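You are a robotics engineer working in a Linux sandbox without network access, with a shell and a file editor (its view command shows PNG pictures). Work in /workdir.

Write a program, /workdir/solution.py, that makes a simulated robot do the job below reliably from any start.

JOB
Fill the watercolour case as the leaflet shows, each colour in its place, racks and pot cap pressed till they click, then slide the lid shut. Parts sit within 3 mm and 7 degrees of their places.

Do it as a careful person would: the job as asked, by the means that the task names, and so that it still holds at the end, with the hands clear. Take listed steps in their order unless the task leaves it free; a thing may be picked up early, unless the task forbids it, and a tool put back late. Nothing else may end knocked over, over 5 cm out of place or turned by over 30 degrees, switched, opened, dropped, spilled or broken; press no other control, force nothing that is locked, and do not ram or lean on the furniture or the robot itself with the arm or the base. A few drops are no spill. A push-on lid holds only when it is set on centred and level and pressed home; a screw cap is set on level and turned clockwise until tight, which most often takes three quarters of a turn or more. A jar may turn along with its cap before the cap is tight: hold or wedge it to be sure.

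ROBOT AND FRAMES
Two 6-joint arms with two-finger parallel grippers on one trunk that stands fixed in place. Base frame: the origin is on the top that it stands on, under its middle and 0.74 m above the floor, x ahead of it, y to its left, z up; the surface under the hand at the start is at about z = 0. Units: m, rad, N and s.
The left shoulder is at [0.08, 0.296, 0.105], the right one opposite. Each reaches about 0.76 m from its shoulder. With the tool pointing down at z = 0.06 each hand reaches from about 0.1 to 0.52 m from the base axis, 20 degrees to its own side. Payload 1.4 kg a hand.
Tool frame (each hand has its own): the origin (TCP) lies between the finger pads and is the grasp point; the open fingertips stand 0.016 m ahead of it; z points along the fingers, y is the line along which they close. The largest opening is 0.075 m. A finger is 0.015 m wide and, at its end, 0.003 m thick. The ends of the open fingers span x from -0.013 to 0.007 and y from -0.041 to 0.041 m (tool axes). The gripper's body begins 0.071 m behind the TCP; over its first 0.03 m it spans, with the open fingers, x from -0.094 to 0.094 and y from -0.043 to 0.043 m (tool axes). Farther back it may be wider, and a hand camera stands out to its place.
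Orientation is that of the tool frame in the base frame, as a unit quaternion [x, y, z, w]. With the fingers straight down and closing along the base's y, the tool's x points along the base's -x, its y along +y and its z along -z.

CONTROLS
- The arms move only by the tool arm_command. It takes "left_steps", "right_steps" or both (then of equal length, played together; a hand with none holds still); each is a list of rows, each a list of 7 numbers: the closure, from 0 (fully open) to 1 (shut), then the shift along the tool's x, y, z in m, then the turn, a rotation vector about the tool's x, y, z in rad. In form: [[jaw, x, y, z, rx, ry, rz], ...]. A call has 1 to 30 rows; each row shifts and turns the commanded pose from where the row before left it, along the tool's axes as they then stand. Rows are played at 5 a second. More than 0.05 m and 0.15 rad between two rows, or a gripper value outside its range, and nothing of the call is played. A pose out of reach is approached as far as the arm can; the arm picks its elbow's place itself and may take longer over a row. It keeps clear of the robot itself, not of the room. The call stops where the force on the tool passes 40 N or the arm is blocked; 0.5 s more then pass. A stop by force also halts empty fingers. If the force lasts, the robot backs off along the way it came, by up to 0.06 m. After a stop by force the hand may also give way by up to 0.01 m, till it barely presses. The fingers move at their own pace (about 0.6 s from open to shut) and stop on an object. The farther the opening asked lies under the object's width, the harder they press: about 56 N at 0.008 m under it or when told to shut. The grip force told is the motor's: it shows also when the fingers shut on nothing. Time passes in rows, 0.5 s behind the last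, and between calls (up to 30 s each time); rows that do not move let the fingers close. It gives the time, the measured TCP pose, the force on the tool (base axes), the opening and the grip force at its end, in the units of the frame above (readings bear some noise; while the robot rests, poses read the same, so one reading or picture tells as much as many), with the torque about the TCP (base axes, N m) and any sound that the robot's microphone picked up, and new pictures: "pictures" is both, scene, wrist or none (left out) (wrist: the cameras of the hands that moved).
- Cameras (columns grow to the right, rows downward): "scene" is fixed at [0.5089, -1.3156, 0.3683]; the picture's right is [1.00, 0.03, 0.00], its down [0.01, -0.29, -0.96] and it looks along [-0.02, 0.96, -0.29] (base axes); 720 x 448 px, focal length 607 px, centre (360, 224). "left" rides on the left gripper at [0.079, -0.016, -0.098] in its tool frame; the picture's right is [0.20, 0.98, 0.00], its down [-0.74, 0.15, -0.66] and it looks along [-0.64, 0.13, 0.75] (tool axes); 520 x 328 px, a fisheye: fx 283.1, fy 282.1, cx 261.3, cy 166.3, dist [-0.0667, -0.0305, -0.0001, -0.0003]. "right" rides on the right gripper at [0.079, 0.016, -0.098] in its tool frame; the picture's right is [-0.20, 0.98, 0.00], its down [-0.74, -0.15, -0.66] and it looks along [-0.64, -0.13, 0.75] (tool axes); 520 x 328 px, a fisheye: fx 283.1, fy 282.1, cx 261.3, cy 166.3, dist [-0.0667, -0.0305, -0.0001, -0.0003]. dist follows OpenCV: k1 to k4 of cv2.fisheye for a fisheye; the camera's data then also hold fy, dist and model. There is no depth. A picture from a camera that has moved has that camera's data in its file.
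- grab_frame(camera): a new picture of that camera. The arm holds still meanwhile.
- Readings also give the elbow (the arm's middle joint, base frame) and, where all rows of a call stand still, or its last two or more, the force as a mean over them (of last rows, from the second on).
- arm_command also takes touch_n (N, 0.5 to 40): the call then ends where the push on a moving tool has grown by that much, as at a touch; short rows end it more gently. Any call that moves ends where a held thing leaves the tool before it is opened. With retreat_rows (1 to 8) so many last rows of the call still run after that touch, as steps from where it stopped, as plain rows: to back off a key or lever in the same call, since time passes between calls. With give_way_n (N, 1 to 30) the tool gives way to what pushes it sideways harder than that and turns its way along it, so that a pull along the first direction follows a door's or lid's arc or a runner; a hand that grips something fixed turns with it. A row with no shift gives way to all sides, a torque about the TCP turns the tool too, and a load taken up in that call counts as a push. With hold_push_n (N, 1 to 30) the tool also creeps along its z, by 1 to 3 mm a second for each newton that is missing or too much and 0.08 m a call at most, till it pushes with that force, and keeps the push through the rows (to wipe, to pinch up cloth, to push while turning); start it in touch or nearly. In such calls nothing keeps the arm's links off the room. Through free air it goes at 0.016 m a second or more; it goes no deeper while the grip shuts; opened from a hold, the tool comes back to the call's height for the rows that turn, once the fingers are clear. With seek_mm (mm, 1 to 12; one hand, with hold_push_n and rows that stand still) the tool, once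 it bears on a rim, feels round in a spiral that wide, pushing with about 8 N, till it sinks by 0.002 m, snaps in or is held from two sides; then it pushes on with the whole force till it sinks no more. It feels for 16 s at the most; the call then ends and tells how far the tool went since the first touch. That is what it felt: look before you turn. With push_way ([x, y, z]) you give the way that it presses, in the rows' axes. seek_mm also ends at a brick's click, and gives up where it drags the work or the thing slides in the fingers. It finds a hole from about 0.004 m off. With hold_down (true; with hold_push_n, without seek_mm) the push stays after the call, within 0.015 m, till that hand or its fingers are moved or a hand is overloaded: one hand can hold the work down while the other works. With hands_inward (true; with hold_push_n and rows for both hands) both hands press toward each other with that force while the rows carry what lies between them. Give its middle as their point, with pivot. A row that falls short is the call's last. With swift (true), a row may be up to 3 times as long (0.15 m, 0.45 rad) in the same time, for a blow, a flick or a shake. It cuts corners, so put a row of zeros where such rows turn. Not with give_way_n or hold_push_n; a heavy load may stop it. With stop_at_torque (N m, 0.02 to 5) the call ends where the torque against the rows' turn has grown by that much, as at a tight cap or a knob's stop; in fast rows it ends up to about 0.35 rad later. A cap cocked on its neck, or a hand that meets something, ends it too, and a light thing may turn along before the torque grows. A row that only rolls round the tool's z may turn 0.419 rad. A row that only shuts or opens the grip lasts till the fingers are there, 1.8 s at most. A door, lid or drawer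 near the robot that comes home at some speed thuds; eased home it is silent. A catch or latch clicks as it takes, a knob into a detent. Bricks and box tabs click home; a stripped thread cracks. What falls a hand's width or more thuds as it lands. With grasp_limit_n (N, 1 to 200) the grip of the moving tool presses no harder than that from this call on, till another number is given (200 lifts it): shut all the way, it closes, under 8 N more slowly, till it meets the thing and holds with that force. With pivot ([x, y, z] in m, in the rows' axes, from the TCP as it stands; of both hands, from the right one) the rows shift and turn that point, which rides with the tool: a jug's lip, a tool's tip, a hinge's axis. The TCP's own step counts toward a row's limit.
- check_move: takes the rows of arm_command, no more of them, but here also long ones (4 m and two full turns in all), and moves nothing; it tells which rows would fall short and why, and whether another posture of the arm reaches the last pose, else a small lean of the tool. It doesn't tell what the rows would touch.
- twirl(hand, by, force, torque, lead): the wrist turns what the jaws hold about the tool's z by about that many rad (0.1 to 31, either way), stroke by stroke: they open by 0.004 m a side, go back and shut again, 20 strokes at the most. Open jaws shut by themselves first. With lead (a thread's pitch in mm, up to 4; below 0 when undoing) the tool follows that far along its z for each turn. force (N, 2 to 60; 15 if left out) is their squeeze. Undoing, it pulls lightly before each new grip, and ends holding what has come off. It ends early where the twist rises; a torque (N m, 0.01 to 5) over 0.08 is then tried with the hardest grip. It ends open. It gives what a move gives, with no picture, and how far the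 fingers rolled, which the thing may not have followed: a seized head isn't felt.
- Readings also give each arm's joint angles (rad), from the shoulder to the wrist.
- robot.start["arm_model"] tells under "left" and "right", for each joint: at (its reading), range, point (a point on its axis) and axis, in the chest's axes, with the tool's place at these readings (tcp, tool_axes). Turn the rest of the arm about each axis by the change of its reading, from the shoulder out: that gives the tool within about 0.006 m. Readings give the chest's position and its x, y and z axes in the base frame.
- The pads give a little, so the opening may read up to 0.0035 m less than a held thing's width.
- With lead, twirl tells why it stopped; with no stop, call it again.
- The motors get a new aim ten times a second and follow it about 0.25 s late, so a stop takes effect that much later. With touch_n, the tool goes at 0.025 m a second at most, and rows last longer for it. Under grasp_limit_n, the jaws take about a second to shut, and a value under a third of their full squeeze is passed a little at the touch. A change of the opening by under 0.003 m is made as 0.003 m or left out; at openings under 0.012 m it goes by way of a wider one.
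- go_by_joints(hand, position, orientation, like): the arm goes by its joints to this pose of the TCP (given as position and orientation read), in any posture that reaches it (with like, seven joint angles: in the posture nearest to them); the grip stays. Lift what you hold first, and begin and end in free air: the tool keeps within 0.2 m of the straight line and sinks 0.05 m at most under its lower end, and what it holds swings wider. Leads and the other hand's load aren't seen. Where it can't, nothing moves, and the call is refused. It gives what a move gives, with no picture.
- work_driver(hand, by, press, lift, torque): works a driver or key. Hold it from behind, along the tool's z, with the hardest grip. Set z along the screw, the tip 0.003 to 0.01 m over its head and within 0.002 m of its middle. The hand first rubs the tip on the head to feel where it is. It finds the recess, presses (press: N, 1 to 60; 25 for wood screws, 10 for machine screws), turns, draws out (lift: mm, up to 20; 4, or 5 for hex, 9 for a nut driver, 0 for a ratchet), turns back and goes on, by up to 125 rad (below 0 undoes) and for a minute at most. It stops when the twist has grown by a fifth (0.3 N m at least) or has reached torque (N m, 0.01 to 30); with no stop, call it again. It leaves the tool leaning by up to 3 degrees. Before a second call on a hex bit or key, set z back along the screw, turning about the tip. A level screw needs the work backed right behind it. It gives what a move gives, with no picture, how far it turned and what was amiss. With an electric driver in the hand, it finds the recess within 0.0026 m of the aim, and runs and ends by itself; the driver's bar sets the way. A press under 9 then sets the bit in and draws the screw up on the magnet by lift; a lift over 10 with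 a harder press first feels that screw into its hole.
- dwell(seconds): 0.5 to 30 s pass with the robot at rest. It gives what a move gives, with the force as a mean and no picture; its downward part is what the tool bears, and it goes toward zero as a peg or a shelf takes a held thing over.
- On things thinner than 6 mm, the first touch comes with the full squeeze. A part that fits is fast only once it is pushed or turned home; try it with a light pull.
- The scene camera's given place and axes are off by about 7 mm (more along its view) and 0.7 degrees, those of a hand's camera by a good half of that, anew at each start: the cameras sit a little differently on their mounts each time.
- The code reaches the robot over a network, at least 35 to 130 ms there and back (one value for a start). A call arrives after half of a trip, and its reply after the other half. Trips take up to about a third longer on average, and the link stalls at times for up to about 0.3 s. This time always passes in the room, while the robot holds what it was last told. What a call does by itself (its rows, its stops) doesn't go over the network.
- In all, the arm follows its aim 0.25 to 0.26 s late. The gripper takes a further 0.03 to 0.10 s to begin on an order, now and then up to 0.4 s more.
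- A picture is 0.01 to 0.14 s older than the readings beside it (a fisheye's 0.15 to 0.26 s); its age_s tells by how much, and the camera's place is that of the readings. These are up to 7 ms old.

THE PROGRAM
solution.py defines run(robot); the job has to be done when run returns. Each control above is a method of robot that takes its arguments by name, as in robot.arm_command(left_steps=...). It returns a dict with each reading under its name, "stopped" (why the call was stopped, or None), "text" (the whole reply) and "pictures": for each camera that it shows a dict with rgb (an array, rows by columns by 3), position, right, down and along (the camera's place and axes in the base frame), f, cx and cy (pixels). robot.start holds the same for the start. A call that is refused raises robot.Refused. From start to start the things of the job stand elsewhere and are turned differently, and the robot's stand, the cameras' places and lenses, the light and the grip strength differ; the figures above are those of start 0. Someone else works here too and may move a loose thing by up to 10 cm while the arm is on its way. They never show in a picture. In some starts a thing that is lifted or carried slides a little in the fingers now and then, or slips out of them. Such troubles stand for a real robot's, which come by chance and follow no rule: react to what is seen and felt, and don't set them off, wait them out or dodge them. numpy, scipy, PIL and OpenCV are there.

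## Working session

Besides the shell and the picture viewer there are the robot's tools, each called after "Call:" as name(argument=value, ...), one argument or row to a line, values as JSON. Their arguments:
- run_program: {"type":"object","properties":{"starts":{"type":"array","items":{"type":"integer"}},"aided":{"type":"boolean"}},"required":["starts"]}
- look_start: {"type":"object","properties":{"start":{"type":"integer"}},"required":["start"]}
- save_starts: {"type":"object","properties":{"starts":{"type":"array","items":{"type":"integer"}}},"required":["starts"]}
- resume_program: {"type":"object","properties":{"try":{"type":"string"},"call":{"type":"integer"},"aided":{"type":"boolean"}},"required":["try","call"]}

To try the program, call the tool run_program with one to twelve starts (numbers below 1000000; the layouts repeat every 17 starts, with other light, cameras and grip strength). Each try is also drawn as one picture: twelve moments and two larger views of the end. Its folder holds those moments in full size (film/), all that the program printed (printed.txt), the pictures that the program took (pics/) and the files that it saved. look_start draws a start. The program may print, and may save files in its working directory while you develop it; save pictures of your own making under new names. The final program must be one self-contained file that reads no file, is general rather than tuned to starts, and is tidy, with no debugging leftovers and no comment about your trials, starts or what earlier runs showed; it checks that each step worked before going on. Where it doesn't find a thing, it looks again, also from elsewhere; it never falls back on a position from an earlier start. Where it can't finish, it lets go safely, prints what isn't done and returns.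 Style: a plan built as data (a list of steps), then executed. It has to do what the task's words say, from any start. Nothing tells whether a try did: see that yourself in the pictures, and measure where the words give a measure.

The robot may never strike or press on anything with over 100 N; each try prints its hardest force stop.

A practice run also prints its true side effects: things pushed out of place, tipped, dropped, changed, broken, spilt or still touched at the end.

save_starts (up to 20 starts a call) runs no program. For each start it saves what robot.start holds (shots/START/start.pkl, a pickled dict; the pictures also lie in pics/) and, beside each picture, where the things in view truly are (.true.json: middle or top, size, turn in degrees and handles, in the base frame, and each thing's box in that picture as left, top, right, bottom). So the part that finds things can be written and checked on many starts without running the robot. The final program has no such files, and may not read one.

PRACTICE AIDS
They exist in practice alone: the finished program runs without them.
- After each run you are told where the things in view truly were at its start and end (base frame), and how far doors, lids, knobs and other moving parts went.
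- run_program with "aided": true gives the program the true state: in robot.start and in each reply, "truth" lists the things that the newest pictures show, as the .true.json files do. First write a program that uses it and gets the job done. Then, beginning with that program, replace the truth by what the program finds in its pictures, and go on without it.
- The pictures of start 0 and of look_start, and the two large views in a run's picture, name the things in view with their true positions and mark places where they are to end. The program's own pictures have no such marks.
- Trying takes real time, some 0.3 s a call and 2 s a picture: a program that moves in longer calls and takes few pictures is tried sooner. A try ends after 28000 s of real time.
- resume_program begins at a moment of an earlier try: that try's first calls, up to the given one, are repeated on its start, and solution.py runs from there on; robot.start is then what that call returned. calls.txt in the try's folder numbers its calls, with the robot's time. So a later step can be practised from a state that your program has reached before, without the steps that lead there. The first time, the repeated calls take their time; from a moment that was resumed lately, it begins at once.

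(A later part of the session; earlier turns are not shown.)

```bash
cd /workdir && python3 - <<'E'
from ed import *
sub('src/g_room.py',"""        for like in (posture(0.3, 0.17, 8), posture(0.17, 0.16, 5), FOLDED, TUCKED):
""","""        for like in (posture(0.3, 0.17, 8), posture(0.17, 0.16, 5), FOLDED, TUCKED)[::-1 if self.case is None else 1]:
""")
E
./build.sh dev.py x20.py >/dev/null; python3 t181.py; awk '$1>=725 && $1<=860' runs/079_start229/notes.txt | grep -E "lead|RISE|==|TROUB|held|LID" | cut -c1-150 | head -70
```

```text
239 -80,-6: 2.4 start -2 swing -17 | -60,0: 2.4 start -2 swing 79 | 0,0: 2.4 start -2 swing 79 | 0,7: 2.4 start -2 swing 79 | 47,0: 2.4 start -2 swing 79 | 70,-3: 2.1 start -2 swing 80
224 -80,-6: 2.4 start -5 swing 76 | -60,0: 2.4 start -5 swing 76 | 0,0: 2.4 start -5 swing 76 | 0,7: 2.4 start 2 swing 76 | 47,0: 2.4 start -5 swing 76 | 70,-3: 2.1 start -5 swing 76
236 -80,-6: 2.4 start -3 swing -19 | -60,0: 2.4 start -3 swing 78 | 0,0: 2.4 start -3 swing 78 | 0,7: 2.4 start -3 swing 78 | 47,0: 2.4 start -3 swing 78 | 70,-3: 2.1 start -3 swing 78
233 -80,-6: 2.4 start -4 swing 77 | -60,0: 2.4 start -4 swing 77 | 0,0: 2.4 start -4 swing 77 | 0,7: 2.4 start 4 swing 77 | 47,0: 2.4 start -4 swing 77 | 70,-3: 2.1 start -4 swing 77
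727 held ['0.90', '0.90', '0.90'] 180 [-0.4 -0.3 -0.0 | 0.8 -0.1 0.0] gap 13.5
730 lead [116.   68.5  22. ] [121.6  66.   19.2] None [ 0.2  2.4 -0.3]
731 lead [116.   68.5   2. ] [121.7  66.2   6.8] None [-3.  -1.7  4.2]
732 lead [140  56  18] [139.6  55.7  16.7] None [ 0.1  3.9 -0.1]
733 lead [117.   60.    4.5] [115.8  62.1   6.9] None [-1.8 -2.7 -2.4]
734 lead [118.2  57.9   2.1] [121.6  57.1  -0.8] None [-2.  -0.7  1.3]
735 lead [113.5  60.8   7.3] [111.6  59.6  10.2] None [-2.3 -3.  -2.2]
736 lead [119.   61.1   1.6] [115.3  59.9   4.3] None [-2.1 -2.4 -2. ]
737 lead [120.6  66.3   1.8] [121.1  69.5   1.5] None [ 0.1  4.2 -0.4]
738 lead [120.6  67.3  -4.7] [121.4  69.8  -1. ] None [-2.5 -0.5  5.1]
739 lead [120.6  70.3  -2.7] [120.5  72.7   0.4] None [-3.  -4.1 -0.3]
740 lead [117.6  70.3  -2.7] [119.7  71.1  -0.1] None [-2.9 -4.5 -0.7]
741 lead [107.6  70.3  -2.7] [114.1  71.3  -0.2] None [-2.5 -3.3 -0.1]
742 lead [140.   69.3   0.8] [140.9  67.8  -0.4] None [ 1.   3.1 -1. ]
744 held ['0.89', '0.89', '0.89'] 178 [-1.7 0.2 0.0 | 0.3 -0.4 0.1] gap 13.5
747 lead [116.   68.5  22. ] [120.1  64.8  21.9] None [ 0.4  2.7 -1.4]
748 lead [116.   68.5   2. ] [120.1  65.4   4.7] None [-0.5 -2.3  3.4]
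749 lead [140  56  18] [139.6  53.7  18.6] None [ 0.8  3.5 -0.5]
750 lead [117.   60.    4.5] [116.6  59.4   7. ] None [-2.2 -2.6 -2.2]
751 lead [117.4  60.6   2. ] [114.9  58.4   5. ] None [-1.6 -2.7 -2.3]
752 lead [119.4  62.2   1.5] [117.2  62.2   4.8] None [-1.8 -2.9 -1.8]
753 lead [119.2  59.9   1.2] [116.2  59.7   4.2] None [-2.  -0.9 -1.6]
754 lead [119.2  64.9   1.2] [120.5  69.1   2.8] None [-0.8 -0.3 -1. ]
755 lead [119.2  65.9  -5.3] [121.2  69.3  -0.9] None [-2.8 -1.2  4.5]
756 lead [119.2  68.9  -3.3] [119.8  71.6  -0.1] None [-2.2 -3.7 -0.3]
757 lead [116.2  68.9  -3.3] [118.1  70.5   0. ] None [-1.7 -4.2 -1.4]
758 lead [106.2  68.9  -3.3] [113.1  71.1  -0.4] None [-3.3 -5.3 -0.2]
759 lead [140.   69.1   0.6] [139.5  67.1  -0.5] None [-0.5  3.6 -1.1]
761 held ['0.87', '0.89', '0.87'] 174 [-0.9 -0.1 0.0 | 0.1 -1.6 0.0] gap 13.5
764 lead [116.   68.5  22. ] [119.4  66.9  20.3] None [-0.3  2.5  0.3]
765 lead [116.   68.5   2. ] [118.8  66.8   6.6] None [-2.1 -1.3  4. ]
766 lead [140  56  18] [138.6  55.3  17.4] None [0.8 2.1 0. ]
767 lead [117.   60.    4.5] [115.1  60.9   6.8] None [-2.2 -3.3 -2.3]
768 lead [118.9  59.1   2.2] [114.4  59.5   5. ] None [-2.9 -1.9 -1.5]
769 lead [121.5  59.5   1.7] [119.   60.3   3.4] None [-2.  -3.8 -1.8]
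770 lead [119.5  59.2   2.8] [117.2  58.9   3.8] None [-1.1 -3.  -1.4]
771 lead [119.5  64.2   2.8] [118.4  65.2   4.6] None [-2.9 -1.2 -1.2]
772 lead [119.5  65.2  -3.7] [119.3  67.8  -0.9] None [-1.7 -0.1  5. ]
773 lead [119.5  68.2  -1.7] [119.4  71.   -0.9] None [-1.9 -2.4 -0.5]
774 lead [116.5  68.2  -1.7] [117.8  71.7  -0.3] None [-0.5 -3.  -1. ]
775 lead [106.5  68.2  -1.7] [117.7  71.2  -0.7] None [-3.1 -4.7  0.9]
776 lead [140.   69.2   0.3] [141.1  66.4  -1.5] None [ 1.8  3.5 -0.9]
778 held ['0.86', '0.87', '0.87'] 177 [0.0 0.2 0.1 | 0.5 -0.6 0.0] gap 13.5
781 lead [116.   68.5  22. ] [120.   69.4  21.2] None [ 0.6  2.1 -0.7]
782 lead [116.   68.5   2. ] [120.6  68.7   5. ] None [-0.3 -0.5  4.2]
783 lead [140  56  18] [139.2  54.3  16.1] None [0.1 2.6 0.1]
784 lead [117.   60.    4.5] [115.7  60.    5.4] None [-1.6 -3.  -1.9]
785 lead [118.3  60.    3.6] [115.4  58.7   4.1] None [-1.4 -2.8 -2.3]
786 lead [120.   61.3   4. ] [118.4  60.5   3.6] None [-1.6 -2.7 -1.8]
787 lead [118.6  60.8   4.9] [115.3  59.5   5.5] None [-1.5 -3.2 -2.7]
788 lead [120.3  66.3   3.9] [119.5  66.9   3.4] None [-0.9  4.7 -0.8]
789 lead [120.3  67.3  -2.6] [121.5  71.3  -0.7] None [0.2 1.9 2.5]
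790 lead [120.3  70.3  -0.6] [125.7  77.6  -2.6] None [-0.1 -3.9 -3.3]
791 lead [117.3  70.3  -0.6] [124.9  77.1  -3.7] None [-0.2 -5.9 -1.9]
792 lead [107.3  70.3  -0.6] [126.   75.8  -5. ] None [-0.3 -7.4 -1.9]
793 lead [140.   73.8  -4. ] [139.9  71.9  -4.8] None [ 0.   3.1 -0.4]
795 TROUBLE lid the lid would not enter its grooves t2 1223s
798 TROUBLE lid the right arm was held up: it leant on something t3 1227s
```

```bash
cd /workdir && python3 - <<'E'
from ed import *
sub('src/g_room.py',"""        for like in (posture(0.3, 0.17, 8), posture(0.17, 0.16, 5), FOLDED, TUCKED)[::-1 if self.case is None else 1]:
""","""        for like in [TUCKED] * (self.case is None) + [posture(0.3, 0.17, 8), posture(0.17, 0.16, 5), FOLDED, TUCKED]:
""")
E
./build.sh dev.py x20.py >/dev/null; python3 t181.py | cut -c1-120; cat > t184.py <<'E'
import glob,re,numpy as np
for d in sorted(glob.glob('runs/07[1-9]_start*')+glob.glob('runs/069*')):
    try: L=[l for l in open(d+'/notes.txt') if ' lead ' in l or 'RISE' in l]
    except: continue
    out=[]
    P=[[np.array(x.split(),float) for x in re.findall(r'\[([^\]]*)\]',l)] if 'lead' in l else l.split()[-1] for l in L]
    for k,p in enumerate(P):
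        if isinstance(p,str): out[-1]+=' R'+p; continue
        if k>1 and not isinstance(P[k-1],str) and abs(P[k-1][0][0]-p[0][0]-10)<.15 and abs(P[k-1][0][1]-p[0][1])<.15:
            out.append('%.0f:%.0f>%.0f y%.0f z%.1f'%(p[0][0],P[k-1][1][0],p[1][0],p[1][1],p[1][2]))
    if out: print(d[5:8],d[-3:],' | '.join(out))
E
python3 t184.py; grep -n "^LID\|^GROOVE\|^CASE_LENGTH\|def lid_at" -A1 src/*.py | cut -c1-200 | head -20; grep -n "def lid_at" -A6 src/*.py
```

```text
239 -80,-6: 2.4 start -2 swing -17 | -60,0: 2.4 start -2 swing 79 | 0,0: 2.4 start -2 swing 79 | 0,7: 2.4 start -2 swing
224 -80,-6: 2.4 start -5 swing 76 | -60,0: 2.4 start -5 swing 76 | 0,0: 2.4 start -5 swing 76 | 0,7: 2.4 start 2 swing 7
236 -80,-6: 2.4 start -3 swing -19 | -60,0: 2.4 start -3 swing 78 | 0,0: 2.4 start -3 swing 78 | 0,7: 2.4 start -3 swing
233 -80,-6: 2.4 start -4 swing 77 | -60,0: 2.4 start -4 swing 77 | 0,0: 2.4 start -4 swing 77 | 0,7: 2.4 start 4 swing 7
069 200 103:113>108 y70 z-0.4 R1.2
069 201 105:124>124 y73 z-1.1 | 106:124>124 y71 z-0.6 | 107:119>110 y69 z0.4 R0.8
069 205 103:116>111 y70 z-0.5 R1.5
069 206 103:116>106 y70 z-0.6 R-0.4
069 207 105:126>126 y73 z-1.8 | 103:126>126 y69 z0.2 | 104:121>109 y71 z-1.5 R1.2
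069 209 104:117>107 y71 z1.1 R0.4
069 211 104:119>110 y72 z-1.1 R1.7
071 213 105:117>107 y75 z4.0 | 105:117>112 y69 z-0.3 R1.4
071 214 102:115>108 y71 z-1.2 R0.3
071 216 107:128>129 y74 z-11.1 | 104:118>109 y71 z-1.5 R-1.3
071 217 103:118>105 y72 z-0.5 R0.7
071 218 104:123>109 y74 z-0.7 R0.8
071 219 102:118>112 y70 z-0.7 R1.1
071 220 103:114>109 y71 z-0.9 R3.2
071 221 103:118>107 y71 z0.5 R1.2
071 222 103:124>125 y69 z-1.3 | 104:126>110 y70 z-1.3 R0.7
071 223 104:118>107 y71 z0.3 R-0.2
076 224 105:118>106 y72 z-0.1 R1.3
076 225 104:125>108 y71 z0.7 R2.0
076 226 105:120>112 y71 z-1.2 R0.8
076 227 102:115>104 y71 z0.2 R-1.7
079 228 103:118>106 y71 z-0.1 R2.5
079 229 108:120>114 y71 z-0.2 | 106:118>113 y71 z-0.4 | 106:118>118 y71 z-0.7 | 107:125>126 y76 z-5.0 | 104:118>106 y73 z-0.1 R0.9
079 230 104:115>113 y70 z-0.1 | 104:123>122 y69 z-0.7 | 104:115>107 y70 z0.1 R3.3
079 231 102:117>116 y72 z-0.8 | 104:117>115 y71 z-0.3 | 103:118>117 y71 z0.0 | 105:118>114 y71 z0.4 | 106:118>108 y71 z-1.0 R0.7
079 232 104:126>125 y73 z-0.2 | 103:116>109 y72 z-1.0 R0.7
079 233 104:127>128 y74 z-7.5 | 105:117>108 y71 z-0.6 R0.5
079 234 105:124>124 y72 z-0.6 | 103:120>121 y68 z-3.4 | 102:115>104 y70 z-0.1 R0.7
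079 235 104:119>108 y72 z-0.5 R0.8
079 236 104:118>106 y72 z-0.1 R1.6
079 237 103:126>108 y70 z-0.1 R0.5
079 238 103:115>104 y70 z0.4 R1.1
src/b_vision.py:154:CASE_LENGTH, CASE_WIDTH, CASE_HEIGHT = 128, 75, 51
src/b_vision.py-155-INNER_LENGTH, INNER_WIDTH, SILL, FLOOR, DECK, DECK_EDGE = 120, 65, 41.6, 13, 18.4, 44
src/b_vision.py:156:GROOVE = (42.7, 47.2)
src/b_vision.py-157-POT_SEAT, WELL_SEATS = (83, 27.8), ((64, -30.1), (102, -30.1))
--
src/b_vision.py:312:LID, LID_BAND, HANDLE = (123.5, 68.5, 3.6), (119.3, 61.2), (21.4, 7, 21)
src/b_vision.py-313-
--
src/f_parts.py:86:LID_KIND = Kind("lid", 1, lid_wire, [upright(*LID), upright(*HANDLE)], rot_z(HALF_TURN), propped=7, weight=1.8)
src/f_parts.py-87-CASE_KIND = Kind("case", 1, case_wire, [upright(CASE_LENGTH, CASE_WIDTH, CASE_HEIGHT)], rot_z([0]), outline=case_outline, warmth=1)
--
src/j_slides.py:110:LID_SHUT = shift(MM * (LID[0] - INNER_LENGTH), 0, MM * GROOVE[0])
src/j_slides.py:111:LID_CORNER = MM * np.array([-LID[0], LID[1], 0])
src/j_slides.py-112-
--
src/j_slides.py:114:def lid_at(x, y=LID[1], z=0.0, yaw=0.0, roll=0.0, pitch=0.0):
src/j_slides.py-115-    """The lid in the case's frame, by the leading corner on the warm side: mm, from the grooves' floor, and degrees."""
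src/j_slides.py:114:def lid_at(x, y=LID[1], z=0.0, yaw=0.0, roll=0.0, pitch=0.0):
src/j_slides.py-115-    """The lid in the case's frame, by the leading corner on the warm side: mm, from the grooves' floor, and degrees."""
src/j_slides.py-116-    return shift(MM * x, MM * y, MM * (GROOVE[0] + z)) @ rot_z(yaw * DEG) @ rot_y(pitch * DEG) @ rot_x(-roll * DEG) @ pose(-LID_CORNER)
src/j_slides.py-117-
src/j_slides.py-118-
src/j_slides.py-119-def entry_costs(arm, poses):
src/j_slides.py-120-    """How awkward it is to slide the lid in with the case at each pose; best is straight away from the arm's base."""
```

```bash
cd /workdir && python3 - <<'E'
from ed import *
sub('src/l_worker.py',"""            lead(bias + (114, 69, 0, 0, 0.3), forces=((0, 1, -0.5),), pace=0.001)
""","""            before = lead(bias + (114, 69, 0, 0, 0.3), forces=((0, 1, -0.5),), pace=0.001)[0]
""")
sub('src/l_worker.py',"if x < 112 and abs(z) < 3:","if x < np.clip(before - 4.5, 112, 115) and abs(z) < 3:")
E
awk '$1>=700 && $1<=790' runs/079_start231/notes.txt | grep -vE "settle|relocate|^[0-9]+ +(fit|case|part)" | cut -c1-190 | head -50; echo; awk '$1>=335 && $1<=760' runs/079_start235/notes.txt | grep -E "==|TROUB|STEP|found|lost" | cut -c1-170 | head -40
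```

```text
700 slid [-7.1 3.2 -0.8 | 0.4 1.3 -0.1] [ 7.8 -1.   1.6]
728 find_box board 0.95
728 search 8 views; found [('lid', np.float64(0.9)), ('brush', np.float64(0.76))] 18
728 BOARD [-112.5 29.5 0.0 | 0.0 0.0 -0.5]
728 == drag cap gain 1.5 [-0.  0.  9.] [-92.7  24.8   0. ] tilt 50
732 spot cap None ['0.96'] [-2.9 0.5 1.2 | -0.1 0.1 -0.0] tilt 0
732   mouth 0.028413847 False
734 touch [1.2 0.8 0.6 | 0.1 -0.4 -0.0] [-5.4  3.2  5.3]
735   >> stops so far: 1, the hardest at 40 N | stopped in row 10 (right hand): the force on the tool passed its limit at 40 N (the readings are from after the stop); the commanded pose is n
735 EXC 
735 TROUBLE pot cap the right arm was held up: stopped in row 10 (right hand): the force on the tool passed its limit at 40 N (the readings are from after the stop); the commanded pose is no
736   >> stops so far: 1, the hardest at 40 N
737   >> stops so far: 1, the hardest at 40 N
738   >> stops so far: 1, the hardest at 40 N
739   >> stops so far: 1, the hardest at 40 N
741   >> stops so far: 1, the hardest at 40 N
742   >> stops so far: 1, the hardest at 40 N
744   >> stops so far: 1, the hardest at 40 N
745   >> stops so far: 1, the hardest at 40 N
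747   >> stops so far: 1, the hardest at 40 N
748   >> stops so far: 1, the hardest at 40 N
750   >> stops so far: 1, the hardest at 40 N
751   >> stops so far: 1, the hardest at 40 N
753   >> stops so far: 1, the hardest at 40 N
754   >> stops so far: 1, the hardest at 40 N
756   >> stops so far: 1, the hardest at 40 N
757   >> stops so far: 1, the hardest at 40 N
759   >> stops so far: 1, the hardest at 40 N
760   >> stops so far: 1, the hardest at 40 N
762   >> stops so far: 1, the hardest at 40 N
763   >> stops so far: 1, the hardest at 40 N
765   >> stops so far: 1, the hardest at 40 N
766   >> stops so far: 1, the hardest at 40 N
768   >> stops so far: 1, the hardest at 40 N
769   >> stops so far: 1, the hardest at 40 N
771   >> stops so far: 1, the hardest at 40 N
772   >> stops so far: 1, the hardest at 40 N
773 search 8 views; found [('cap', np.float64(0.94))] 18
773 STEP pot cap None
773 == drag cap gain 1.5 [ 0. -0.  9.] [-92.7  24.8   0. ] tilt 53
774   >> stops so far: 1, the hardest at 40 N
775   >> stops so far: 1, the hardest at 40 N
776 spot cap None ['0.97'] [-2.0 -0.5 1.3 | 0.0 -0.0 -0.0] tilt 1
776   mouth 0.0 False
777   >> stops so far: 1, the hardest at 40 N
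778   >> stops so far: 1, the hardest at 40 N
778 touch [0.1 1.9 2.2 | 0.2 -0.1 0.2] [-4.2  2.2  3.5]
779   >> stops so far: 1, the hardest at 40 N
779 drawn [-87.7  30.    0. ] [5.0 7.0 2.6 | -0.7 0.2 2.0] [ 7.6 -2.2  2.4]
780   >> stops so far: 1, the hardest at 40 N

351 STEP blue pan s10 442s
351 TROUBLE blue pan the blue pan is out of reach t1 442s
388 search 8 views; found [('green', np.float64(0.78))] 17
388 STEP blue pan None
514 search 38 views; found [('lid', np.float64(0.93)), ('brush', np.float64(0.71)), ('cap', np.float64(0.94)), ('well', np.float64(0.89)), ('well', np.float64(0.86)), ('p
520 == blue pan right False cost 1.0 r 0.61 tilt 44>45 w 30 c 0.0
524 TROUBLE blue pan the blue pan is out of reach t2 662s
642 search 35 views; found [('lid', np.float64(0.92)), ('brush', np.float64(0.71)), ('cap', np.float64(0.92)), ('well', np.float64(0.86)), ('well', np.float64(0.84)), ('p
648 STEP blue pan None
648 == blue pan right False cost 2.4 r 0.61 tilt 36>38 w 30 c 0.6
652 TROUBLE blue pan the blue pan is out of reach t3 874s
680 search 9 views; found [('black', np.float64(0.78)), ('blue', np.float64(0.51))] 18
686 STEP blue pan None
686 == drag blue gain 1.5 [-0. -0. 14.] [-69.5  18.6   0. ] tilt 30
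695 TROUBLE blue pan the pan is not where it was t4 929s
717 search 7 views; found [('black', np.float64(0.85)), ('brown', np.float64(0.69)), ('pan', np.float64(0.59))] 18
729 STEP blue pan None
729 == drag pan gain 0.8 [-10.  -0.   7.] [-72.   0.   0.] tilt 30
738 == blue pan right False cost 1.7 r 0.58 tilt 38>38 w 30 c 0.0
758 == blue pan right False cost 0.5 r 0.30 tilt 30>32 w 30 c 0.0
```

```bash
cd /workdir && sed -n 150,523p src/k_handler.py
```

```text
        if within(room.case.middle, 0.22):
            case_views = self.aligned(self.look_closely(apply(room.case.T, MM * np.array([[-60, 0, 25], [55, 0, 25]]))))
        held = [arm.held for arm in self.arms]
        known = [part for part in room.parts if part.seat is not None or part in held or not within(part.middle, 0.17)]
        room.lost += [part for part in room.parts if part not in known]
        room.parts = list(known)
        find_parts(room, views, points, case_views, least=0.35)
        note("search", len(views), "views; found", [(p.colour or p.kind.name, round(p.score, 2)) for p in room.parts[len(known):]], len(room.parts))
        unclear = [part for part in room.parts[len(known):] if part.score < 0.65]
        room.lost = [part for part in room.lost if not part.among([other for other in room.parts if other not in unclear])]
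        unclear += [part for part in room.lost if within(part.middle, 0.17) and not part.among(room.parts, False)][-3:]
        if unclear:
            views += self.look_closely([part.middle for part in unclear if not room.case.covers(part)])
            room.parts, hints = known, room.parts[len(known):]
            find_parts(room, views, points, case_views, hints)
            note("  again", [(p.colour or p.kind.name, round(p.score, 2)) for p in room.parts if p.seat is None], len(room.parts))

    def recover(self, everywhere):
        """After a trouble: get the hand clear, look anew round it or everywhere, and put down what it holds."""
        room, arm = self.room, self.busy
        if not self.hands:
            return
        if not arm.synced:
            arm.sync()
        part, middle = arm.held, arm.tool[:3, 3]
        room.mishaps.append(arm.tool)
        if part is not None and (part.seat is not None or arm.empty):
            arm.held = None
            room.parts = [other for other in room.parts if other is not part or part.seat is not None]
        if arm.held is None and arm.gap > arm.opening + (0.002 if arm.opening else 0.001):
            arm.grip(min(arm.gap + 0.01, FULL_GAP))
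        way = room.way_out(arm, arm.q, np.clip(0.09 - middle[2], 0.01, 0.06))
        arm.follow([moved(arm, arm.q, share * way) for share in np.linspace(0.2, 1, 5)], 0.012)
        self.search(None if everywhere else middle)
        for arm in self.hands:
            if arm.held is not None:
                self.put_away(arm)

    def spot(self, part, view, reach=0.01, height=0.0015):
        """Fit a thing that should lie at rest in a picture; height is the doubt in that."""
        kind, room = part.kind, self.room
        if part is room.case:
            return self.spot_case(view)
        if kind is not LID_KIND and room.behind_walls(apply(part.T, kind.rim), view.eye).mean() > 0.8:
            note("spot: hidden")
            return part.T
        view = view.without([apply(other.T, other.kind.corners) for other in room.parts
                             if other is not part and other.seat is not None and other.kind is PAN_KIND])
        size, height = kind.half.max(), max(height, 0.003 * ramp(unit(view.eye - part.middle)[2], 0.5, 0.2))
        T = sweep(view, kind.wire, part.T, reach, 0 if kind.round and part.T[2, 2] > 0.9 else reach / 3 / size / DEG, size)
        guesses = [T]
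        for grow in (0.003, -0.003) * (reach > 0.005 and part.seat is None):
            rest = room.settled(kind, levelled(T), grow)
            if all(norm(between(guess, rest)[3:]) > 0.08 for guess in guesses):
                guesses.append(rest)
        fits = [close_fit(view, kind, kind.wire, guess, np.diag([0.003, 0.003, height, lean, lean, 0.05]) ** 2, (6, 4, 2.5),
                          hidden=None if kind is LID_KIND else room.behind_walls)
                for guess in guesses for lean in [0.004 + 0.1 * norm(between(guess, levelled(guess))[3:])]]
        found = max(fits, key=lambda found: found.score + 0.03 * (found is fits[0]))
        note("spot", kind.name, part.colour, ["%.2f" % f.score for f in fits], between(part.T, found.T), "tilt %.0f" % (tilt_of(found.T) / DEG))
        if found.score < (0.22 if reach < 0.005 else 0.33 if kind is PAN_KIND and not room.case.covers(part) else 0.4):
            room.phantoms.append((kind, part.middle))
            raise Trouble(f"the {kind.name} is not where it was")
        if found.score > 0.33:
            part.T = found.T
        if kind.mouth and reach > 0.005 and abs(part.T[2, 2]) > 0.9 and unit(view.eye - part.middle)[2] > 0.6:
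            part.T = way_up(view, kind, part.T, room.behind_walls)
        if kind is PAN_KIND and reach > 0.005 and part.T[2, 2] > 0.7 and (tone := top_tone(view, kind, part.T)) is not None:
            part.paints.append(tone)
            room.name_paints()
            likeliest = min(PAINTS, key=lambda name: unlike(tone, PAINTS[name]))
            note("  colour", part.colour, likeliest, "%.1f" % unlike(tone, PAINTS[likeliest]), tone)
            if part.colour != likeliest and (part.colour is None or unlike(tone, PAINTS[part.colour]) > 15):
                room.phantoms.append((kind, part.middle))
                raise Trouble(f"the pan is not {part.colour}")
        return part.T

    def spot_held(self, arm, view):
        """Fit the held part in a picture; it counts as having slipped only if that fits clearly better."""
        kind, T, turn = arm.held.kind, view.tool @ arm.hold, both_parts(view.tool)
        wire = kind.wire if T[2, 3] > MM * CASE_HEIGHT else kind.upper_wire
        fits = [close_fit(view, kind, wire, T, turn @ doubt @ turn.T, reaches, hidden=self.room.behind_walls,
                          blocked=view.off_lens if kind is PAN_KIND else None)
                for doubt, reaches in ((HELD_DOUBT, (5, 3, 2)), (SLIP_DOUBT, (6, 4, 3, 2)), (SLIP_DOUBT, (20, 12, 8, 5, 3, 2)))]
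        found = max(fits, key=lambda found: found.score + 0.06 * (found is fits[0]))
        note("held", ["%.2f" % f.score for f in fits], found.count, between(arm.hold, inv(view.tool) @ found.T), "gap %.1f" % (arm.gap / MM))
        if arm.empty:
            raise Trouble(f"the {kind.name} slipped out of the fingers")
        if found.score > 0.3:
            arm.hold = inv(view.tool) @ found.T
        arm.held.T = view.tool @ arm.hold

    def spot_case(self, view, reach=0.01):
        """The case's pose as a picture has it, if that is within reach of the last one."""
        room = self.room
        racks = [part for part in room.parts if part.kind is RACK_KIND and part.seat is not None]
        view = view.without([apply(part.T, part.kind.corners) for part in room.parts
                             if part not in racks and (part.kind is not LID_KIND or part.seat is not None)])

        def wire(eye, up):
            tops = np.vstack([RACK_TOP[:0]] + [RACK_TOP + np.r_[rack.seat[:3, 3], 0, 0, 0, 0] for rack in racks])
            return np.vstack([case_wire(eye), tops[~behind(tops[:, :3], eye, CASE_WALLS)]])

        fits = [fit(view, wire, T, CASE_DOUBT, (6, 4, 2.5))
                for T in (room.case.T, sweep(view, wire, room.case.T, reach, 300 * reach, 0.1))]
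        found = fits[fits[1].score > fits[0].score + 0.03]
        note("case %.2f n %d" % (found.score, found.count), between(room.case.T, found.T))
        if found.score < 0.45 or norm((found.T - room.case.T)[:2, 3]) > reach + 0.005:
            raise Trouble("the case is not where it was")
        room.put_case(found.T)
        return found.T

    def feel(self, arm, part, grasp):
        """Touch the ground on both sides of a small part, which tells its height better than pictures; False if it can't."""
        room, tips = self.room, np.vstack([TIP + (0, side * (grasp.opening / 2 + 0.001), 0) for side in (1, -1)])
        if part.kind in LARGE_KINDS:
            return False

        def heights(tool):
            return np.array([(apply(tool, tips)[:, 2] - room.support(apply(tool, tips), grow)).min() for grow in (0.003, -0.003)])

        wanted, rest = part.T @ shift(y=-0.01 * grasp.by_rim) @ grasp.T, room.settled(part.kind, levelled(part.T))
        error = part.middle[2] - apply(rest, part.kind.middle)[2]
        if abs(error) > 0.012 or heights(wanted)[1] - error > 0.016:
            return False
        floor = shift(z=error - heights(wanted)[1]) @ wanted
        arm.glide(hover(wanted, 0.012), shift(z=0.006) @ floor, still=2)
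        step = np.clip(14 * arm.give(UP), 0.003, 0.014)
        for depth in np.arange(step - 0.006, step + 0.0075, step):
            before = apply(arm.tool, PAD)[2]
            arm.glide(shift(z=-depth) @ floor, still=2)
            if before - apply(arm.tool, PAD)[2] < 0.7 * step:
                break
        felt = min(heights(arm.tool), key=lambda height: abs(height - error))
        note("feel: seen %.1f felt" % (error / MM), heights(arm.tool) / MM, arm.force, "step %.0f depth %.0f" % (step / MM, depth / MM))
        if abs(felt - error) > 0.007 and abs(felt) > 0.004:
            return False
        ray = unit(part.middle - apply(hover(wanted), arm.mount[:3, 3]))
        way = ray * ray[2] + 0.12 * UP
        part.T = pose((felt - error) * way / way[2]) @ part.T
        return True

    def approach(self, part, move):
        """Bring the open hand over a thing and look at it; False if the move then turns out not to suit."""
        arm, room, colour = move.arm, self.room, part.colour
        equal = inv(part.T) @ move.start
        part.T, arm.opening = move.start, move.grasp.opening
        if part.seat is not None:
            part.seat = part.seat @ equal
        view = self.go(arm, hover(part.T @ move.grasp.T))
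        if part.kind is not BOARD_KIND:
            self.spot(part, view, 0.016 if part.kind.round else 0.01, 0.004)
        if part.kind in LARGE_KINDS:
            return norm(between(move.start, part.T)[3:]) < 0.22
        rim = apply(room.case.T, CASE_RIM + MM * CASE_HEIGHT * UP)
        if norm(rim - part.middle).min() < 0.1 and view.sees(view.project(rim)).mean() > 0.3:
            self.spot_case(view)
        seen = shift(z=apply(move.start, part.kind.middle)[2] - part.middle[2]) @ part.T
        gap = room.clearance(arm, arm.reach((seen @ move.grasp.T)[None]), arm.opening, None, room.boxes([part]))[0]
        if gap > -0.0015 and part.colour == colour and norm(between(move.start, seen)[3:]) < 0.22:
            return True
        note("replan gap %.1f" % (gap / MM), between(move.start, seen))
        part.T = seen
        return False

    def descend(self, part, move):
        """Lower the open fingers to a thing that they have approached, and look at it from there."""
        arm, grasp = move.arm, move.grasp
        felt = self.feel(arm, part, grasp)
        if not felt:
            arm.glide(hover(part.T @ grasp.T, 0.015), part.T @ grasp.T, still=2)
        if part.kind not in (CASE_KIND, BOARD_KIND, BRUSH_KIND):
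            self.spot(part, self.room.look(arm), 0.01 if grasp.by_rim else 0.004, 0.0004 if felt else 0.0015)

    def seize(self, part, move):
        """Shut the fingers across a thing; gives its pose in the tool frame."""
        arm, grasp, kind = move.arm, move.grasp, part.kind
        self.descend(part, move)
        wanted, allowed = part.T @ grasp.T, np.array([0.002, 0.003, 0.001]) * (3 if kind in LARGE_KINDS else 1.5 if kind.round else 1)
        for attempt in range(5):
            miss = np.abs(arm.miss(wanted))
            note("miss", arm.miss(wanted) / MM)
            if np.any(miss > allowed):
                arm.glide(*[hover(wanted, 0.01 + miss[2])] * int(attempt > 0 or miss[2] > 0.008), wanted, pace=0.008, still=2)
            if arm.settle(wanted, allowed * (1 + attempt / 3)):
                break
        else:
            raise Trouble(f"the hand did not get to the {kind.name}")
        arm.grip(0, grasp_limit_n=GRIP_FORCES[kind.name])
        miss = arm.miss(wanted)
        note("gap %.1f" % (arm.gap / MM), arm.reply[arm.name + "_grip_force"], miss / MM)
        if not -0.005 < arm.gap - grasp.width < 0.003:
            self.room.phantoms.append((kind, part.middle))
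            arm.grip(max(grasp.opening, min(arm.gap + 0.01, FULL_GAP)))
            raise Trouble(f"the {kind.name} was not gripped")
        return pose(-miss * (1, 0, 1)) @ inv(grasp.shut)

    def pinch(self, part, move):
        """Hook a cup by its near rim, tip it till its wall lies along the fingers and shut them; gives its pose in the tool frame."""
        arm, grasp, kind = move.arm, move.grasp, part.kind
        tall, tilt, end = 2 * kind.half[2], tilt_of(grasp.T @ DOWN), yaw_of(grasp.shut @ DOWN)
        self.descend(part, move)

        def tool(back, height):
            return part.T @ astride(kind, back, height, tilt, arm.opening, end)

        def creep(goal, way):
            """Slide the lower fingertip over the ground till it is so far back from where the wall was; gives how far it is."""
            for back in goal + way * np.arange(0, 0.01, 0.0015):
                arm.glide(tool(back, -0.003), pace=0.003, forces=(-1.2 * UP,), still=2)
                back = -arm.miss(tool(0, 0)) @ (tool(0, 0)[:3, :3].T @ part.T[:3, 1])
                note("creep %.1f %.1f" % (goal / MM, back / MM), arm.miss(tool(0, 0)) @ (tool(0, 0)[:3, :3].T @ part.T[:3, :3]) / MM, "gap %.1f" % (arm.gap / MM), truth(kind.name))
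                if way * (goal - back) < 0.001:
                    break
            return back

        arm.glide(tool(0.005, 0.007), pace=0.006, still=2)
        arm.settle(tool(0.005, 0.007), (0.0012, 0.003, 0.003))
        arm.glide(tool(0.005, -0.002), pace=0.004, forces=(NO_FORCE, -UP))
        creep(0, -1)
        arm.opening = (tall - 0.003) * np.sin(tilt) + 0.0025
        start = creep(-0.003, -1)
        creep(start + 0.3 * tall, 1)
        arm.opening -= 0.0035
        creep(start + 0.56 * tall, 1)
        arm.grip(0, grasp_limit_n=GRIP_FORCES[kind.name])
        note("pinch gap %.1f" % (arm.gap / MM), truth(kind.name))
        return inv(grasp.shut)

    def take(self, part, move):
        arm = move.arm
        arm.hold, arm.held, arm.grasp = (self.pinch if move.grasp.by_rim else self.seize)(part, move), part, move.grasp
        self.room.carried.append(part)
        arm.glide(hover(arm.tool), pace=0.02, still=2)
        if arm.empty:
            raise Trouble(f"the {part.kind.name} did not come along")

    def let_go(self, arm, opening):
        arm.push(NO_FORCE, still=1)
        arm.held.T, arm.held = arm.tool @ arm.hold, None
        arm.grip(opening)

    def put(self, part, move):
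        arm, planned = move.arm, move.end @ inv(move.arm.hold)
        self.spot_held(arm, self.go(arm, hover(planned)))
        wanted = move.end @ inv(arm.hold)
        if self.room.clearance(arm, arm.reach(wanted[None]), arm.gap)[0] < -0.002:     # it has turned in the fingers
            points = apply(planned @ arm.hold, part.kind.rim)
            wanted = shift(z=max(0, (self.room.support(points, 0) - points[:, 2]).max())) @ planned
        arm.glide(hover(wanted, 0.012), still=0)
        arm.glide(shift(z=0.002) @ wanted, pace=0.006, still=0)
        arm.glide(shift(z=-0.003) @ wanted, pace=0.003, forces=(NO_FORCE, -1.5 * UP))
        note("put", between(wanted, arm.tool))
        if part.kind is CAP_KIND and abs(move.end[2, 2]) < 0.5:
            self.roll_over(arm)
        self.let_go(arm, move.grasp.opening)
        part.T = self.room.settled(part.kind, levelled(part.T))
        self.spot(part, self.draw_back(arm), 0.014)

    def roll_over(self, arm):
        """Let a cap that stands on its edge turn in a light grip, till it is bound to fall on its open end."""
        cap = arm.tool @ arm.hold
        way = -unit(cap[:3, 2] * (1, 1, 0))
        arm.grip(0, grasp_limit_n=5)
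        arm.glide(pose(0.018 * way - 0.004 * UP) @ arm.tool, pace=0.004, forces=(-3 * UP, 2 * way - 3 * UP), still=2)
        arm.hold = inv(arm.tool) @ pose(cap[:3, 3] + 0.017 * way)

    def put_away(self, arm):
        """Stand what an arm holds on a free place."""
        move = first_move(self.room, [arm], arm.held, None)
        if move is None:
            raise Trouble(f"there is no place to put the {arm.held.kind.name}")
        note("== put away", "tilt %.0f" % (tilt_of(move.end @ inv(arm.hold) @ DOWN) / DEG), "lean %.0f" % (tilt_of(move.end) / DEG))
        self.put(arm.held, move)

    def slide(self, part, path, pull):
        """Take hold of the case, its lid or a board and slide it as far along a path as an arm can, against a friction of pull N."""
        move, path = farthest_move(self.room, self.hands, part, path)
        note("== slide", part.kind.name, move.arm.name, len(path))
        self.approach(part, move)
        arm, hold = move.arm, self.seize(part, move)
        tools = (path @ inv(path[0]) @ arm.tool @ hold if part.kind is LID_KIND else path) @ inv(hold)
        arm.glide(*tools[1:], forces=pull * unit(np.diff(apply(tools, PAD), axis=0) * (1, 1, 0)))
        note("slid", between(tools[-1], arm.tool), arm.force)
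        arm.push(NO_FORCE, still=1)
        arm.grip(move.grasp.opening)
        return arm.tool @ hold

    def drag(self, drag):
        """Press the shut fingers on a thing and draw it along."""
        arm, part, room = drag.arm, drag.part, self.room
        tip, before = fingertip(drag.tool), part.T
        spot = apply(inv(before) @ drag.tool, tip)
        note("== drag", part.colour or part.kind.name, "gain %.1f" % drag.gain, spot / MM, drag.way / MM, "tilt %.0f" % (tilt_of(drag.tool @ DOWN) / DEG))
        arm.opening, part.drags = 0, part.drags + 1
        self.spot(part, self.go(arm, hover(drag.tool)), height=0.004)
        touch = pose(apply(part.T, spot) - apply(before, spot)) @ drag.tool
        press = -(3 + 0.6 * part.kind.weight) * UP
        pull = press + 0.5 * (part.kind.weight - press[2]) * unit(drag.way)
        arm.glide(hover(touch, 0.012), shift(z=0.002) @ touch, pace=0.008, still=0)
        arm.glide(shift(z=-0.002) @ touch, pace=0.002, forces=(NO_FORCE, press), point=tip)
        start = apply(arm.tool, tip)
        note("touch", between(touch, arm.tool), arm.force)
        ways = np.outer(np.linspace(0, 1, 5), drag.way)
        heights = np.array([apply(room.settled(part.kind, levelled(dragged(part, start, way))), spot)[2] for way in ways])
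        ways[:, 2] = np.minimum(heights - heights[0], 0) - 0.002
        arm.glide(*pose(ways[1:]) @ touch, pace=0.008, forces=(pull,), point=tip)
        way = (apply(arm.tool, tip) - start) * (1, 1, 0)
        note("drawn", way / MM, between(pose(drag.way) @ touch, arm.tool), arm.force)
        arm.push(NO_FORCE, still=1)
        part.T = room.settled(part.kind, levelled(dragged(part, start, way)))
        self.spot(part, self.draw_back(arm), 0.018, 0.004)

    def make_room(self, for_board):
        """Drag the case by a wall to where the lid can be slid in, if need be out of the board's way; gives the arms that can do that."""
        room = self.room
        toward = unit(min(((arm.root - self.home[:3, 3]) * (1, 1, 0) for arm in self.hands), key=norm))
        swept = [(pose(way * toward) @ self.home, *BOARD_KIND.boxes[0]) for way in (0, 0.1)]

        def cost_of(places):
            in_the_way = ramp(room.plan_gap(places, CASE_RIM, swept), 0.01, -0.03)
            return np.min([entry_costs(arm, places) for arm in self.hands], 0) + 8 * in_the_way * for_board

        def fitters(place, spare=0):
            arm = min(self.hands, key=lambda arm: entry_costs(arm, place))
            return [arm] if lid_fits(room, arm, place, spare) else []

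        for _ in range(6):
            path = case_path(room, cost_of, fitters)
            if path is None:
                return fitters(room.case.T)
            room.put_case(self.slide(room.case, path, 5.5))
            self.spot_case(self.draw_back(self.busy))
        raise Trouble("the case would not go where it is wanted")

    def move_board(self, board, path):
        """Slide the lid's board by a brush rest, and look where it and the lid have got to."""
        board.drags += 1
        before, board.T = board.T, level(self.slide(board, path, 3.5))
        for part in self.room.parts:
            if part.seat is None and Part(BOARD_KIND, before).covers(part):
                part.T = board.T @ inv(before) @ part.T
            elif part.seat is None and Part(BOARD_KIND, before).covers(part, 0.025):
                part.T = self.room.settled(part.kind, levelled(part.T))
        self.draw_back(self.busy)
        self.search(board.middle)
        note("BOARD", between(self.home, board.T))

    def bring_nearer(self, part):
        """Drag a part, or the board under or in front of it, to where it is easier to take; False if that can't be done."""
        room, board, kind = self.room, self.room.boards[1], part.kind

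        def cost_of(poses):
            return remoteness(room, self.hands, kind, poses)

        def by_board():
            if board.drags > 2 or not board.covers(part, 0.06) or cost_of(part.T) < 2:
                return False
            if kind is not LID_KIND:
                self.make_room(True)
            path = board_path(room, board, lambda poses: cost_of(poses @ inv(board.T) @ part.T))
            if path is not None:
                self.move_board(board, path)
            return path is not None

        def by_fingertip():
            if part.drags > 4 or kind in (WELL_KIND, POT_KIND) and part.T[2, 2] > 0.7 or kind is BRUSH_KIND or room.case.covers(part):
                return False
            drag = best_drag(room, self.hands, part, lambda poses: cost_of(poses) + 0.8 * uneven(room, kind, poses) * (kind is not LID_KIND))
            if drag is not None:
                self.drag(drag)
            return drag is not None

        return by_board() or by_fingertip() if kind is LID_KIND else by_fingertip() or by_board()
```

```bash
cd /workdir && grep -n "def awkward" -A14 src/j_grasps.py; cat rs.sh; ./rs.sh 079_start239 s16 17
```

```text
203:def awkward(room, part, move):
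204-    """Whether a part had better be drawn nearer than taken by a move. Just behind a board, a cup's rim can't be hooked."""
205-    if move.grasp.by_rim and not room.boards[1].covers(part, part.kind.half[0] - 0.0055) and room.boards[1].covers(part, 0.06):
206-        return True
207-    return move.cost > AWKWARD + 2.5 * (part.kind.round + move.grasp.by_rim)
208-
209-
210-def farthest_move(room, arms, part, path):
211-    """The move that slides a thing farthest along a path of poses, and the poses that it takes it through."""
212-    grasps, options = [grasp for grasp in GRASPS[part.kind.name] if np.array_equal(grasp.T, grasp.shut)], []
213-    for arm in arms:
214-        for poses in path @ part.kind.symmetry[:, None]:
215-            tools = poses[:, None] @ np.array([grasp.T for grasp in grasps])
216-            costs = tool_costs(room, arm, tools[0], grasps[0].opening, room.boxes([part]))
217-            able = np.isfinite(tool_costs(room, arm, tools, grasps[0].opening, []))
#!/bin/bash
# rs.sh RUN ck END : build a resume test that stops before PLAN[END]
cd /workdir; sed "s/@R/$1/; s/@C/$2/; s/@E/$3/" x22.t > x22.py; ./build.sh dev.py x22.py; grep " $2 [0-9]*s$" runs/$1/notes.txt | cut -c1-100
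522 STEP outer well s16 628s
```

Call:
resume_program(
  try="079_start239",
  call=522,
)

```text
start 239: the program ran to its end; ended at 1051 s after 99 calls; force stops 0; side effects: none; picture: runs/080_start239/film.png
truly, at the start (base frame, m): watercolour case middle [0.386, -0.365, 0.026], turned 29.0 degrees; paint pan middle [0.141, -0.054, 0.013], turned 134.0 degrees; paint pan middle [0.401, -0.018, 0.011], turned 112.0 degrees; paint pan middle [0.174, -0.086, 0.013], turned -141.0 degrees; paint pan middle [0.384, -0.127, 0.01], turned 61.0 degrees; paint pan middle [0.11, -0.178, 0.013], turned -142.0 degrees; paint pan middle [0.319, 0.061, 0.01], turned 45.0 degrees; paint pan middle [0.245, 0.094, 0.013], turned -80.0 degrees; paint pan middle [0.116, -0.361, 0.007], turned -34.0 degrees; paint pan middle [0.338, -0.147, 0.013], turned -176.0 degrees; mixing well middle [0.441, -0.592, 0.009], turned -121.0 degrees; mixing well middle [0.703, -0.658, 0.012], turned 138.0 degrees; rinsing pot middle [0.454, -0.706, 0.012], turned 125.0 degrees; travel brush middle [0.621, -0.54, 0.018], turned -45.0 degrees; sliding lid middle [0.741, -0.525, 0.025], turned 136.0 degrees; pan rack middle [0.308, -0.004, 0.011], turned -45.0 degrees
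truly, at the end (base frame, m): watercolour case middle [0.271, -0.453, 0.026], turned 78.0 degrees; paint pan middle [0.228, -0.536, 0.021], turned -102.0 degrees; paint pan middle [0.232, -0.513, 0.021], turned -101.0 degrees; paint pan middle [0.237, -0.489, 0.021], turned -101.0 degrees; paint pan middle [0.242, -0.466, 0.021], turned 78.0 degrees; paint pan middle [0.247, -0.442, 0.021], turned -102.0 degrees; paint pan middle [0.278, -0.547, 0.021], turned 78.0 degrees; paint pan middle [0.284, -0.522, 0.021], turned -102.0 degrees; paint pan middle [0.288, -0.499, 0.021], turned -103.0 degrees; paint pan middle [0.293, -0.476, 0.021], turned 79.0 degrees; paint pan middle [0.298, -0.453, 0.021], turned -101.0 degrees; mixing well middle [0.313, -0.397, 0.021], turned -87.0 degrees; mixing well middle [0.32, -0.358, 0.021], turned -35.0 degrees; rinsing pot middle [0.454, -0.706, 0.012], turned 125.0 degrees; travel brush middle [0.529, -0.457, 0.018], turned -47.0 degrees; sliding lid middle [0.649, -0.445, 0.025], turned 135.0 degrees
LEFT [] real 393
```

```bash
cd /workdir && cp -r src bak/18_src && python3 final.py; cat final.py | head -50; sed -n 1,32p final_solution.py; grep -nE "#|\"\"\"" final_solution.py | grep -iE "start|trial|run|earlier|layout|debug|test|seed" | cut -c1-170; grep -nE "print\(|open\(|truth|pickle|traceback" final_solution.py | cut -c1-150; awk 'length>140' final_solution.py | wc -l; wc -l final_solution.py
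```

```text
unused globals []
unused in rack_wire {'eye'}
unused methods []
unread attrs set()
3236 lines; longest 147 ; over 140: 10
[]
# final.py: src without its log statements -> final_solution.py, with a lint
import ast, glob, re, builtins, symtable
src = ''.join(open(f).read() for f in sorted(glob.glob('src/*.py')))
drop = set()
for n in ast.walk(ast.parse(src)):
    if isinstance(n, ast.Expr) and isinstance(n.value, ast.Call) and getattr(n.value.func, 'id', '') == 'note':
        drop |= set(range(n.lineno, n.end_lineno + 1))
out = ''.join(l for k, l in enumerate(src.splitlines(True), 1) if k not in drop)
open('final_solution.py', 'w').write(out)
tree = ast.parse(out)
top = symtable.symtable(out, 'x', 'exec'); defined = {s.get_name() for s in top.get_symbols() if s.is_assigned() or s.is_imported() or s.is_namespace()}
used = {n.id for n in ast.walk(tree) if isinstance(n, ast.Name) and isinstance(n.ctx, ast.Load)}
def walk(t):
    for s in t.get_symbols():
        if s.is_global() and s.is_referenced() and s.get_name() not in defined and not hasattr(builtins, s.get_name()): print('undefined', t.get_name(), s.get_name())
    for c in t.get_children(): walk(c)
walk(top)
print('unused globals', sorted(defined - used))
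for f in ast.walk(tree):
    if isinstance(f, ast.FunctionDef):
        loads = {n.id for n in ast.walk(f) if isinstance(n, ast.Name) and isinstance(n.ctx, ast.Load)}
        stores = {n.id for n in ast.walk(f) if isinstance(n, ast.Name) and isinstance(n.ctx, ast.Store)} | {a.arg for a in f.args.args}
        u = stores - loads - {'_', 'self', 'up', 'step'}
        if u: print('unused in', f.name, u)
attrs = {n.attr for n in ast.walk(tree) if isinstance(n, ast.Attribute) and isinstance(n.ctx, ast.Load)}
print('unused methods', [f.name for c in ast.walk(tree) if isinstance(c, ast.ClassDef) for f in c.body if isinstance(f, ast.FunctionDef) and f.name not in attrs and f.name[0] != '_'])
print('unread attrs', {n.attr for n in ast.walk(tree) if isinstance(n, ast.Attribute) and isinstance(n.ctx, ast.Store)} - attrs)
print(len(out.splitlines()), 'lines; longest', max(map(len, out.splitlines())), '; over 140:', sum(len(l) > 140 for l in out.splitlines()))
print([l.strip() for l in out.splitlines() if re.search(r'truth|\.force\b|checkpoint|traceback|open\(', l)])
"""Fill the watercolour case as its leaflet shows and slide the lid shut.

The hand cameras do the measuring: wire models of the case and its parts are fitted to the edges
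in their pictures, which also calibrates the soft arms. The job is the list PLAN at the end.
Poses are 4 x 4 matrices in the base frame; a part's origin is the middle of its underside.
"""
from collections import Counter
from contextlib import suppress
from copy import copy
from dataclasses import dataclass, field, replace
from functools import cache

import cv2
import numpy as np
from scipy.linalg import block_diag
from scipy.optimize import linear_sum_assignment
from scipy.sparse import csr_matrix
from scipy.sparse.csgraph import dijkstra
from scipy.spatial.transform import Rotation

MM = 0.001
DEG = np.pi / 180
UP = np.array([0.0, 0.0, 1.0])


class Trouble(Exception):
    """A step did not work out."""


class Shortfall(Trouble):
    """An arm did not get where it should, though it touched nothing."""

414:# The case in mm: x runs to its open end, y to the row of warm colours.
561:    """The outline of the handle, ferrule and hair; the origin lies on the axis, x runs to the tip."""
877:        self.probe = View(robot.start["pictures"][name])    # to try out what a picture would show
2002:    start: np.ndarray       # of the part's equal poses at either end, those that the grasp goes with
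3225:            print(f"{step.name}: {trouble}")
3236:    print("Not done: " + ", ".join(step.name for step in left) if left else "The case is filled and shut.")
10
3236 final_solution.py
```

```bash
cd /workdir && for f in src/*.py; do awk -v f=$f 'length>140 && $0 !~ /^ *note\(/ {print f":"NR": "$0}' $f; done
```

```text
src/c_scene.py:38:     """Of the level shifts up to reach, lengthwise and across, and the turns up to turn degrees of a thing this size, the one on most edges."""
src/i_find.py:138:     floors = {z: plans(case_views, lambda points, soft, z=z: z + 0 * points[..., 0], hulls[0]) for z in MM * np.array([FLOOR + 1, 21, 28, 36])}
src/j_grasps.py:62:               for grasp in across((x, 0, 0), (0, 0, 0), 9, FROM_ABOVE, rot_z(end), 30 if abs(x) < 30 else -1, cost=abs(x) / 50, floor=-3.7)],
src/j_grasps.py:65:              for centre, width, yaw in [((x, y, 37), 10, 0) for x in (-90, -45, 0, 45, 90) for y in (70, -70)] + [((-124, 0, 37), 8, np.pi / 2)]
src/j_slides.py:83:     gains -= 2 * norm(ways) + 3 * norm(spots * (ups == 0))[:, None, None] + 4 * ramp(norm(downhill), 0.12, 0.2) * (1 + unit(ways) @ unit(downhill))
src/k_handler.py:74:         worths = apart + 0.8 * rays[:, 2] - 0.06 * np.abs(q - arm.q).max(1) - 0.4 * room.behind_walls(point + 0.15 * rays, point + 0.003 * UP)
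src/k_handler.py:518:             drag = best_drag(room, self.hands, part, lambda poses: cost_of(poses) + 0.8 * uneven(room, kind, poses) * (kind is not LID_KIND))
src/l_worker.py:62:             parts = [part for part in self.room.parts if part.kind is step.kind and part.seat is None and part.colour in (step.colour, None)]
src/l_worker.py:64:                 return min(parts, key=lambda part: norm(part.middle - self.room.case.middle) if part.colour == step.colour else 2 - part.score)
src/l_worker.py:344:             arm.glide(*(tool_at(*station) for station in stations), point=apply(hold, LID_CORNER), forces=forces @ case[:3, :3].T, **options)
```

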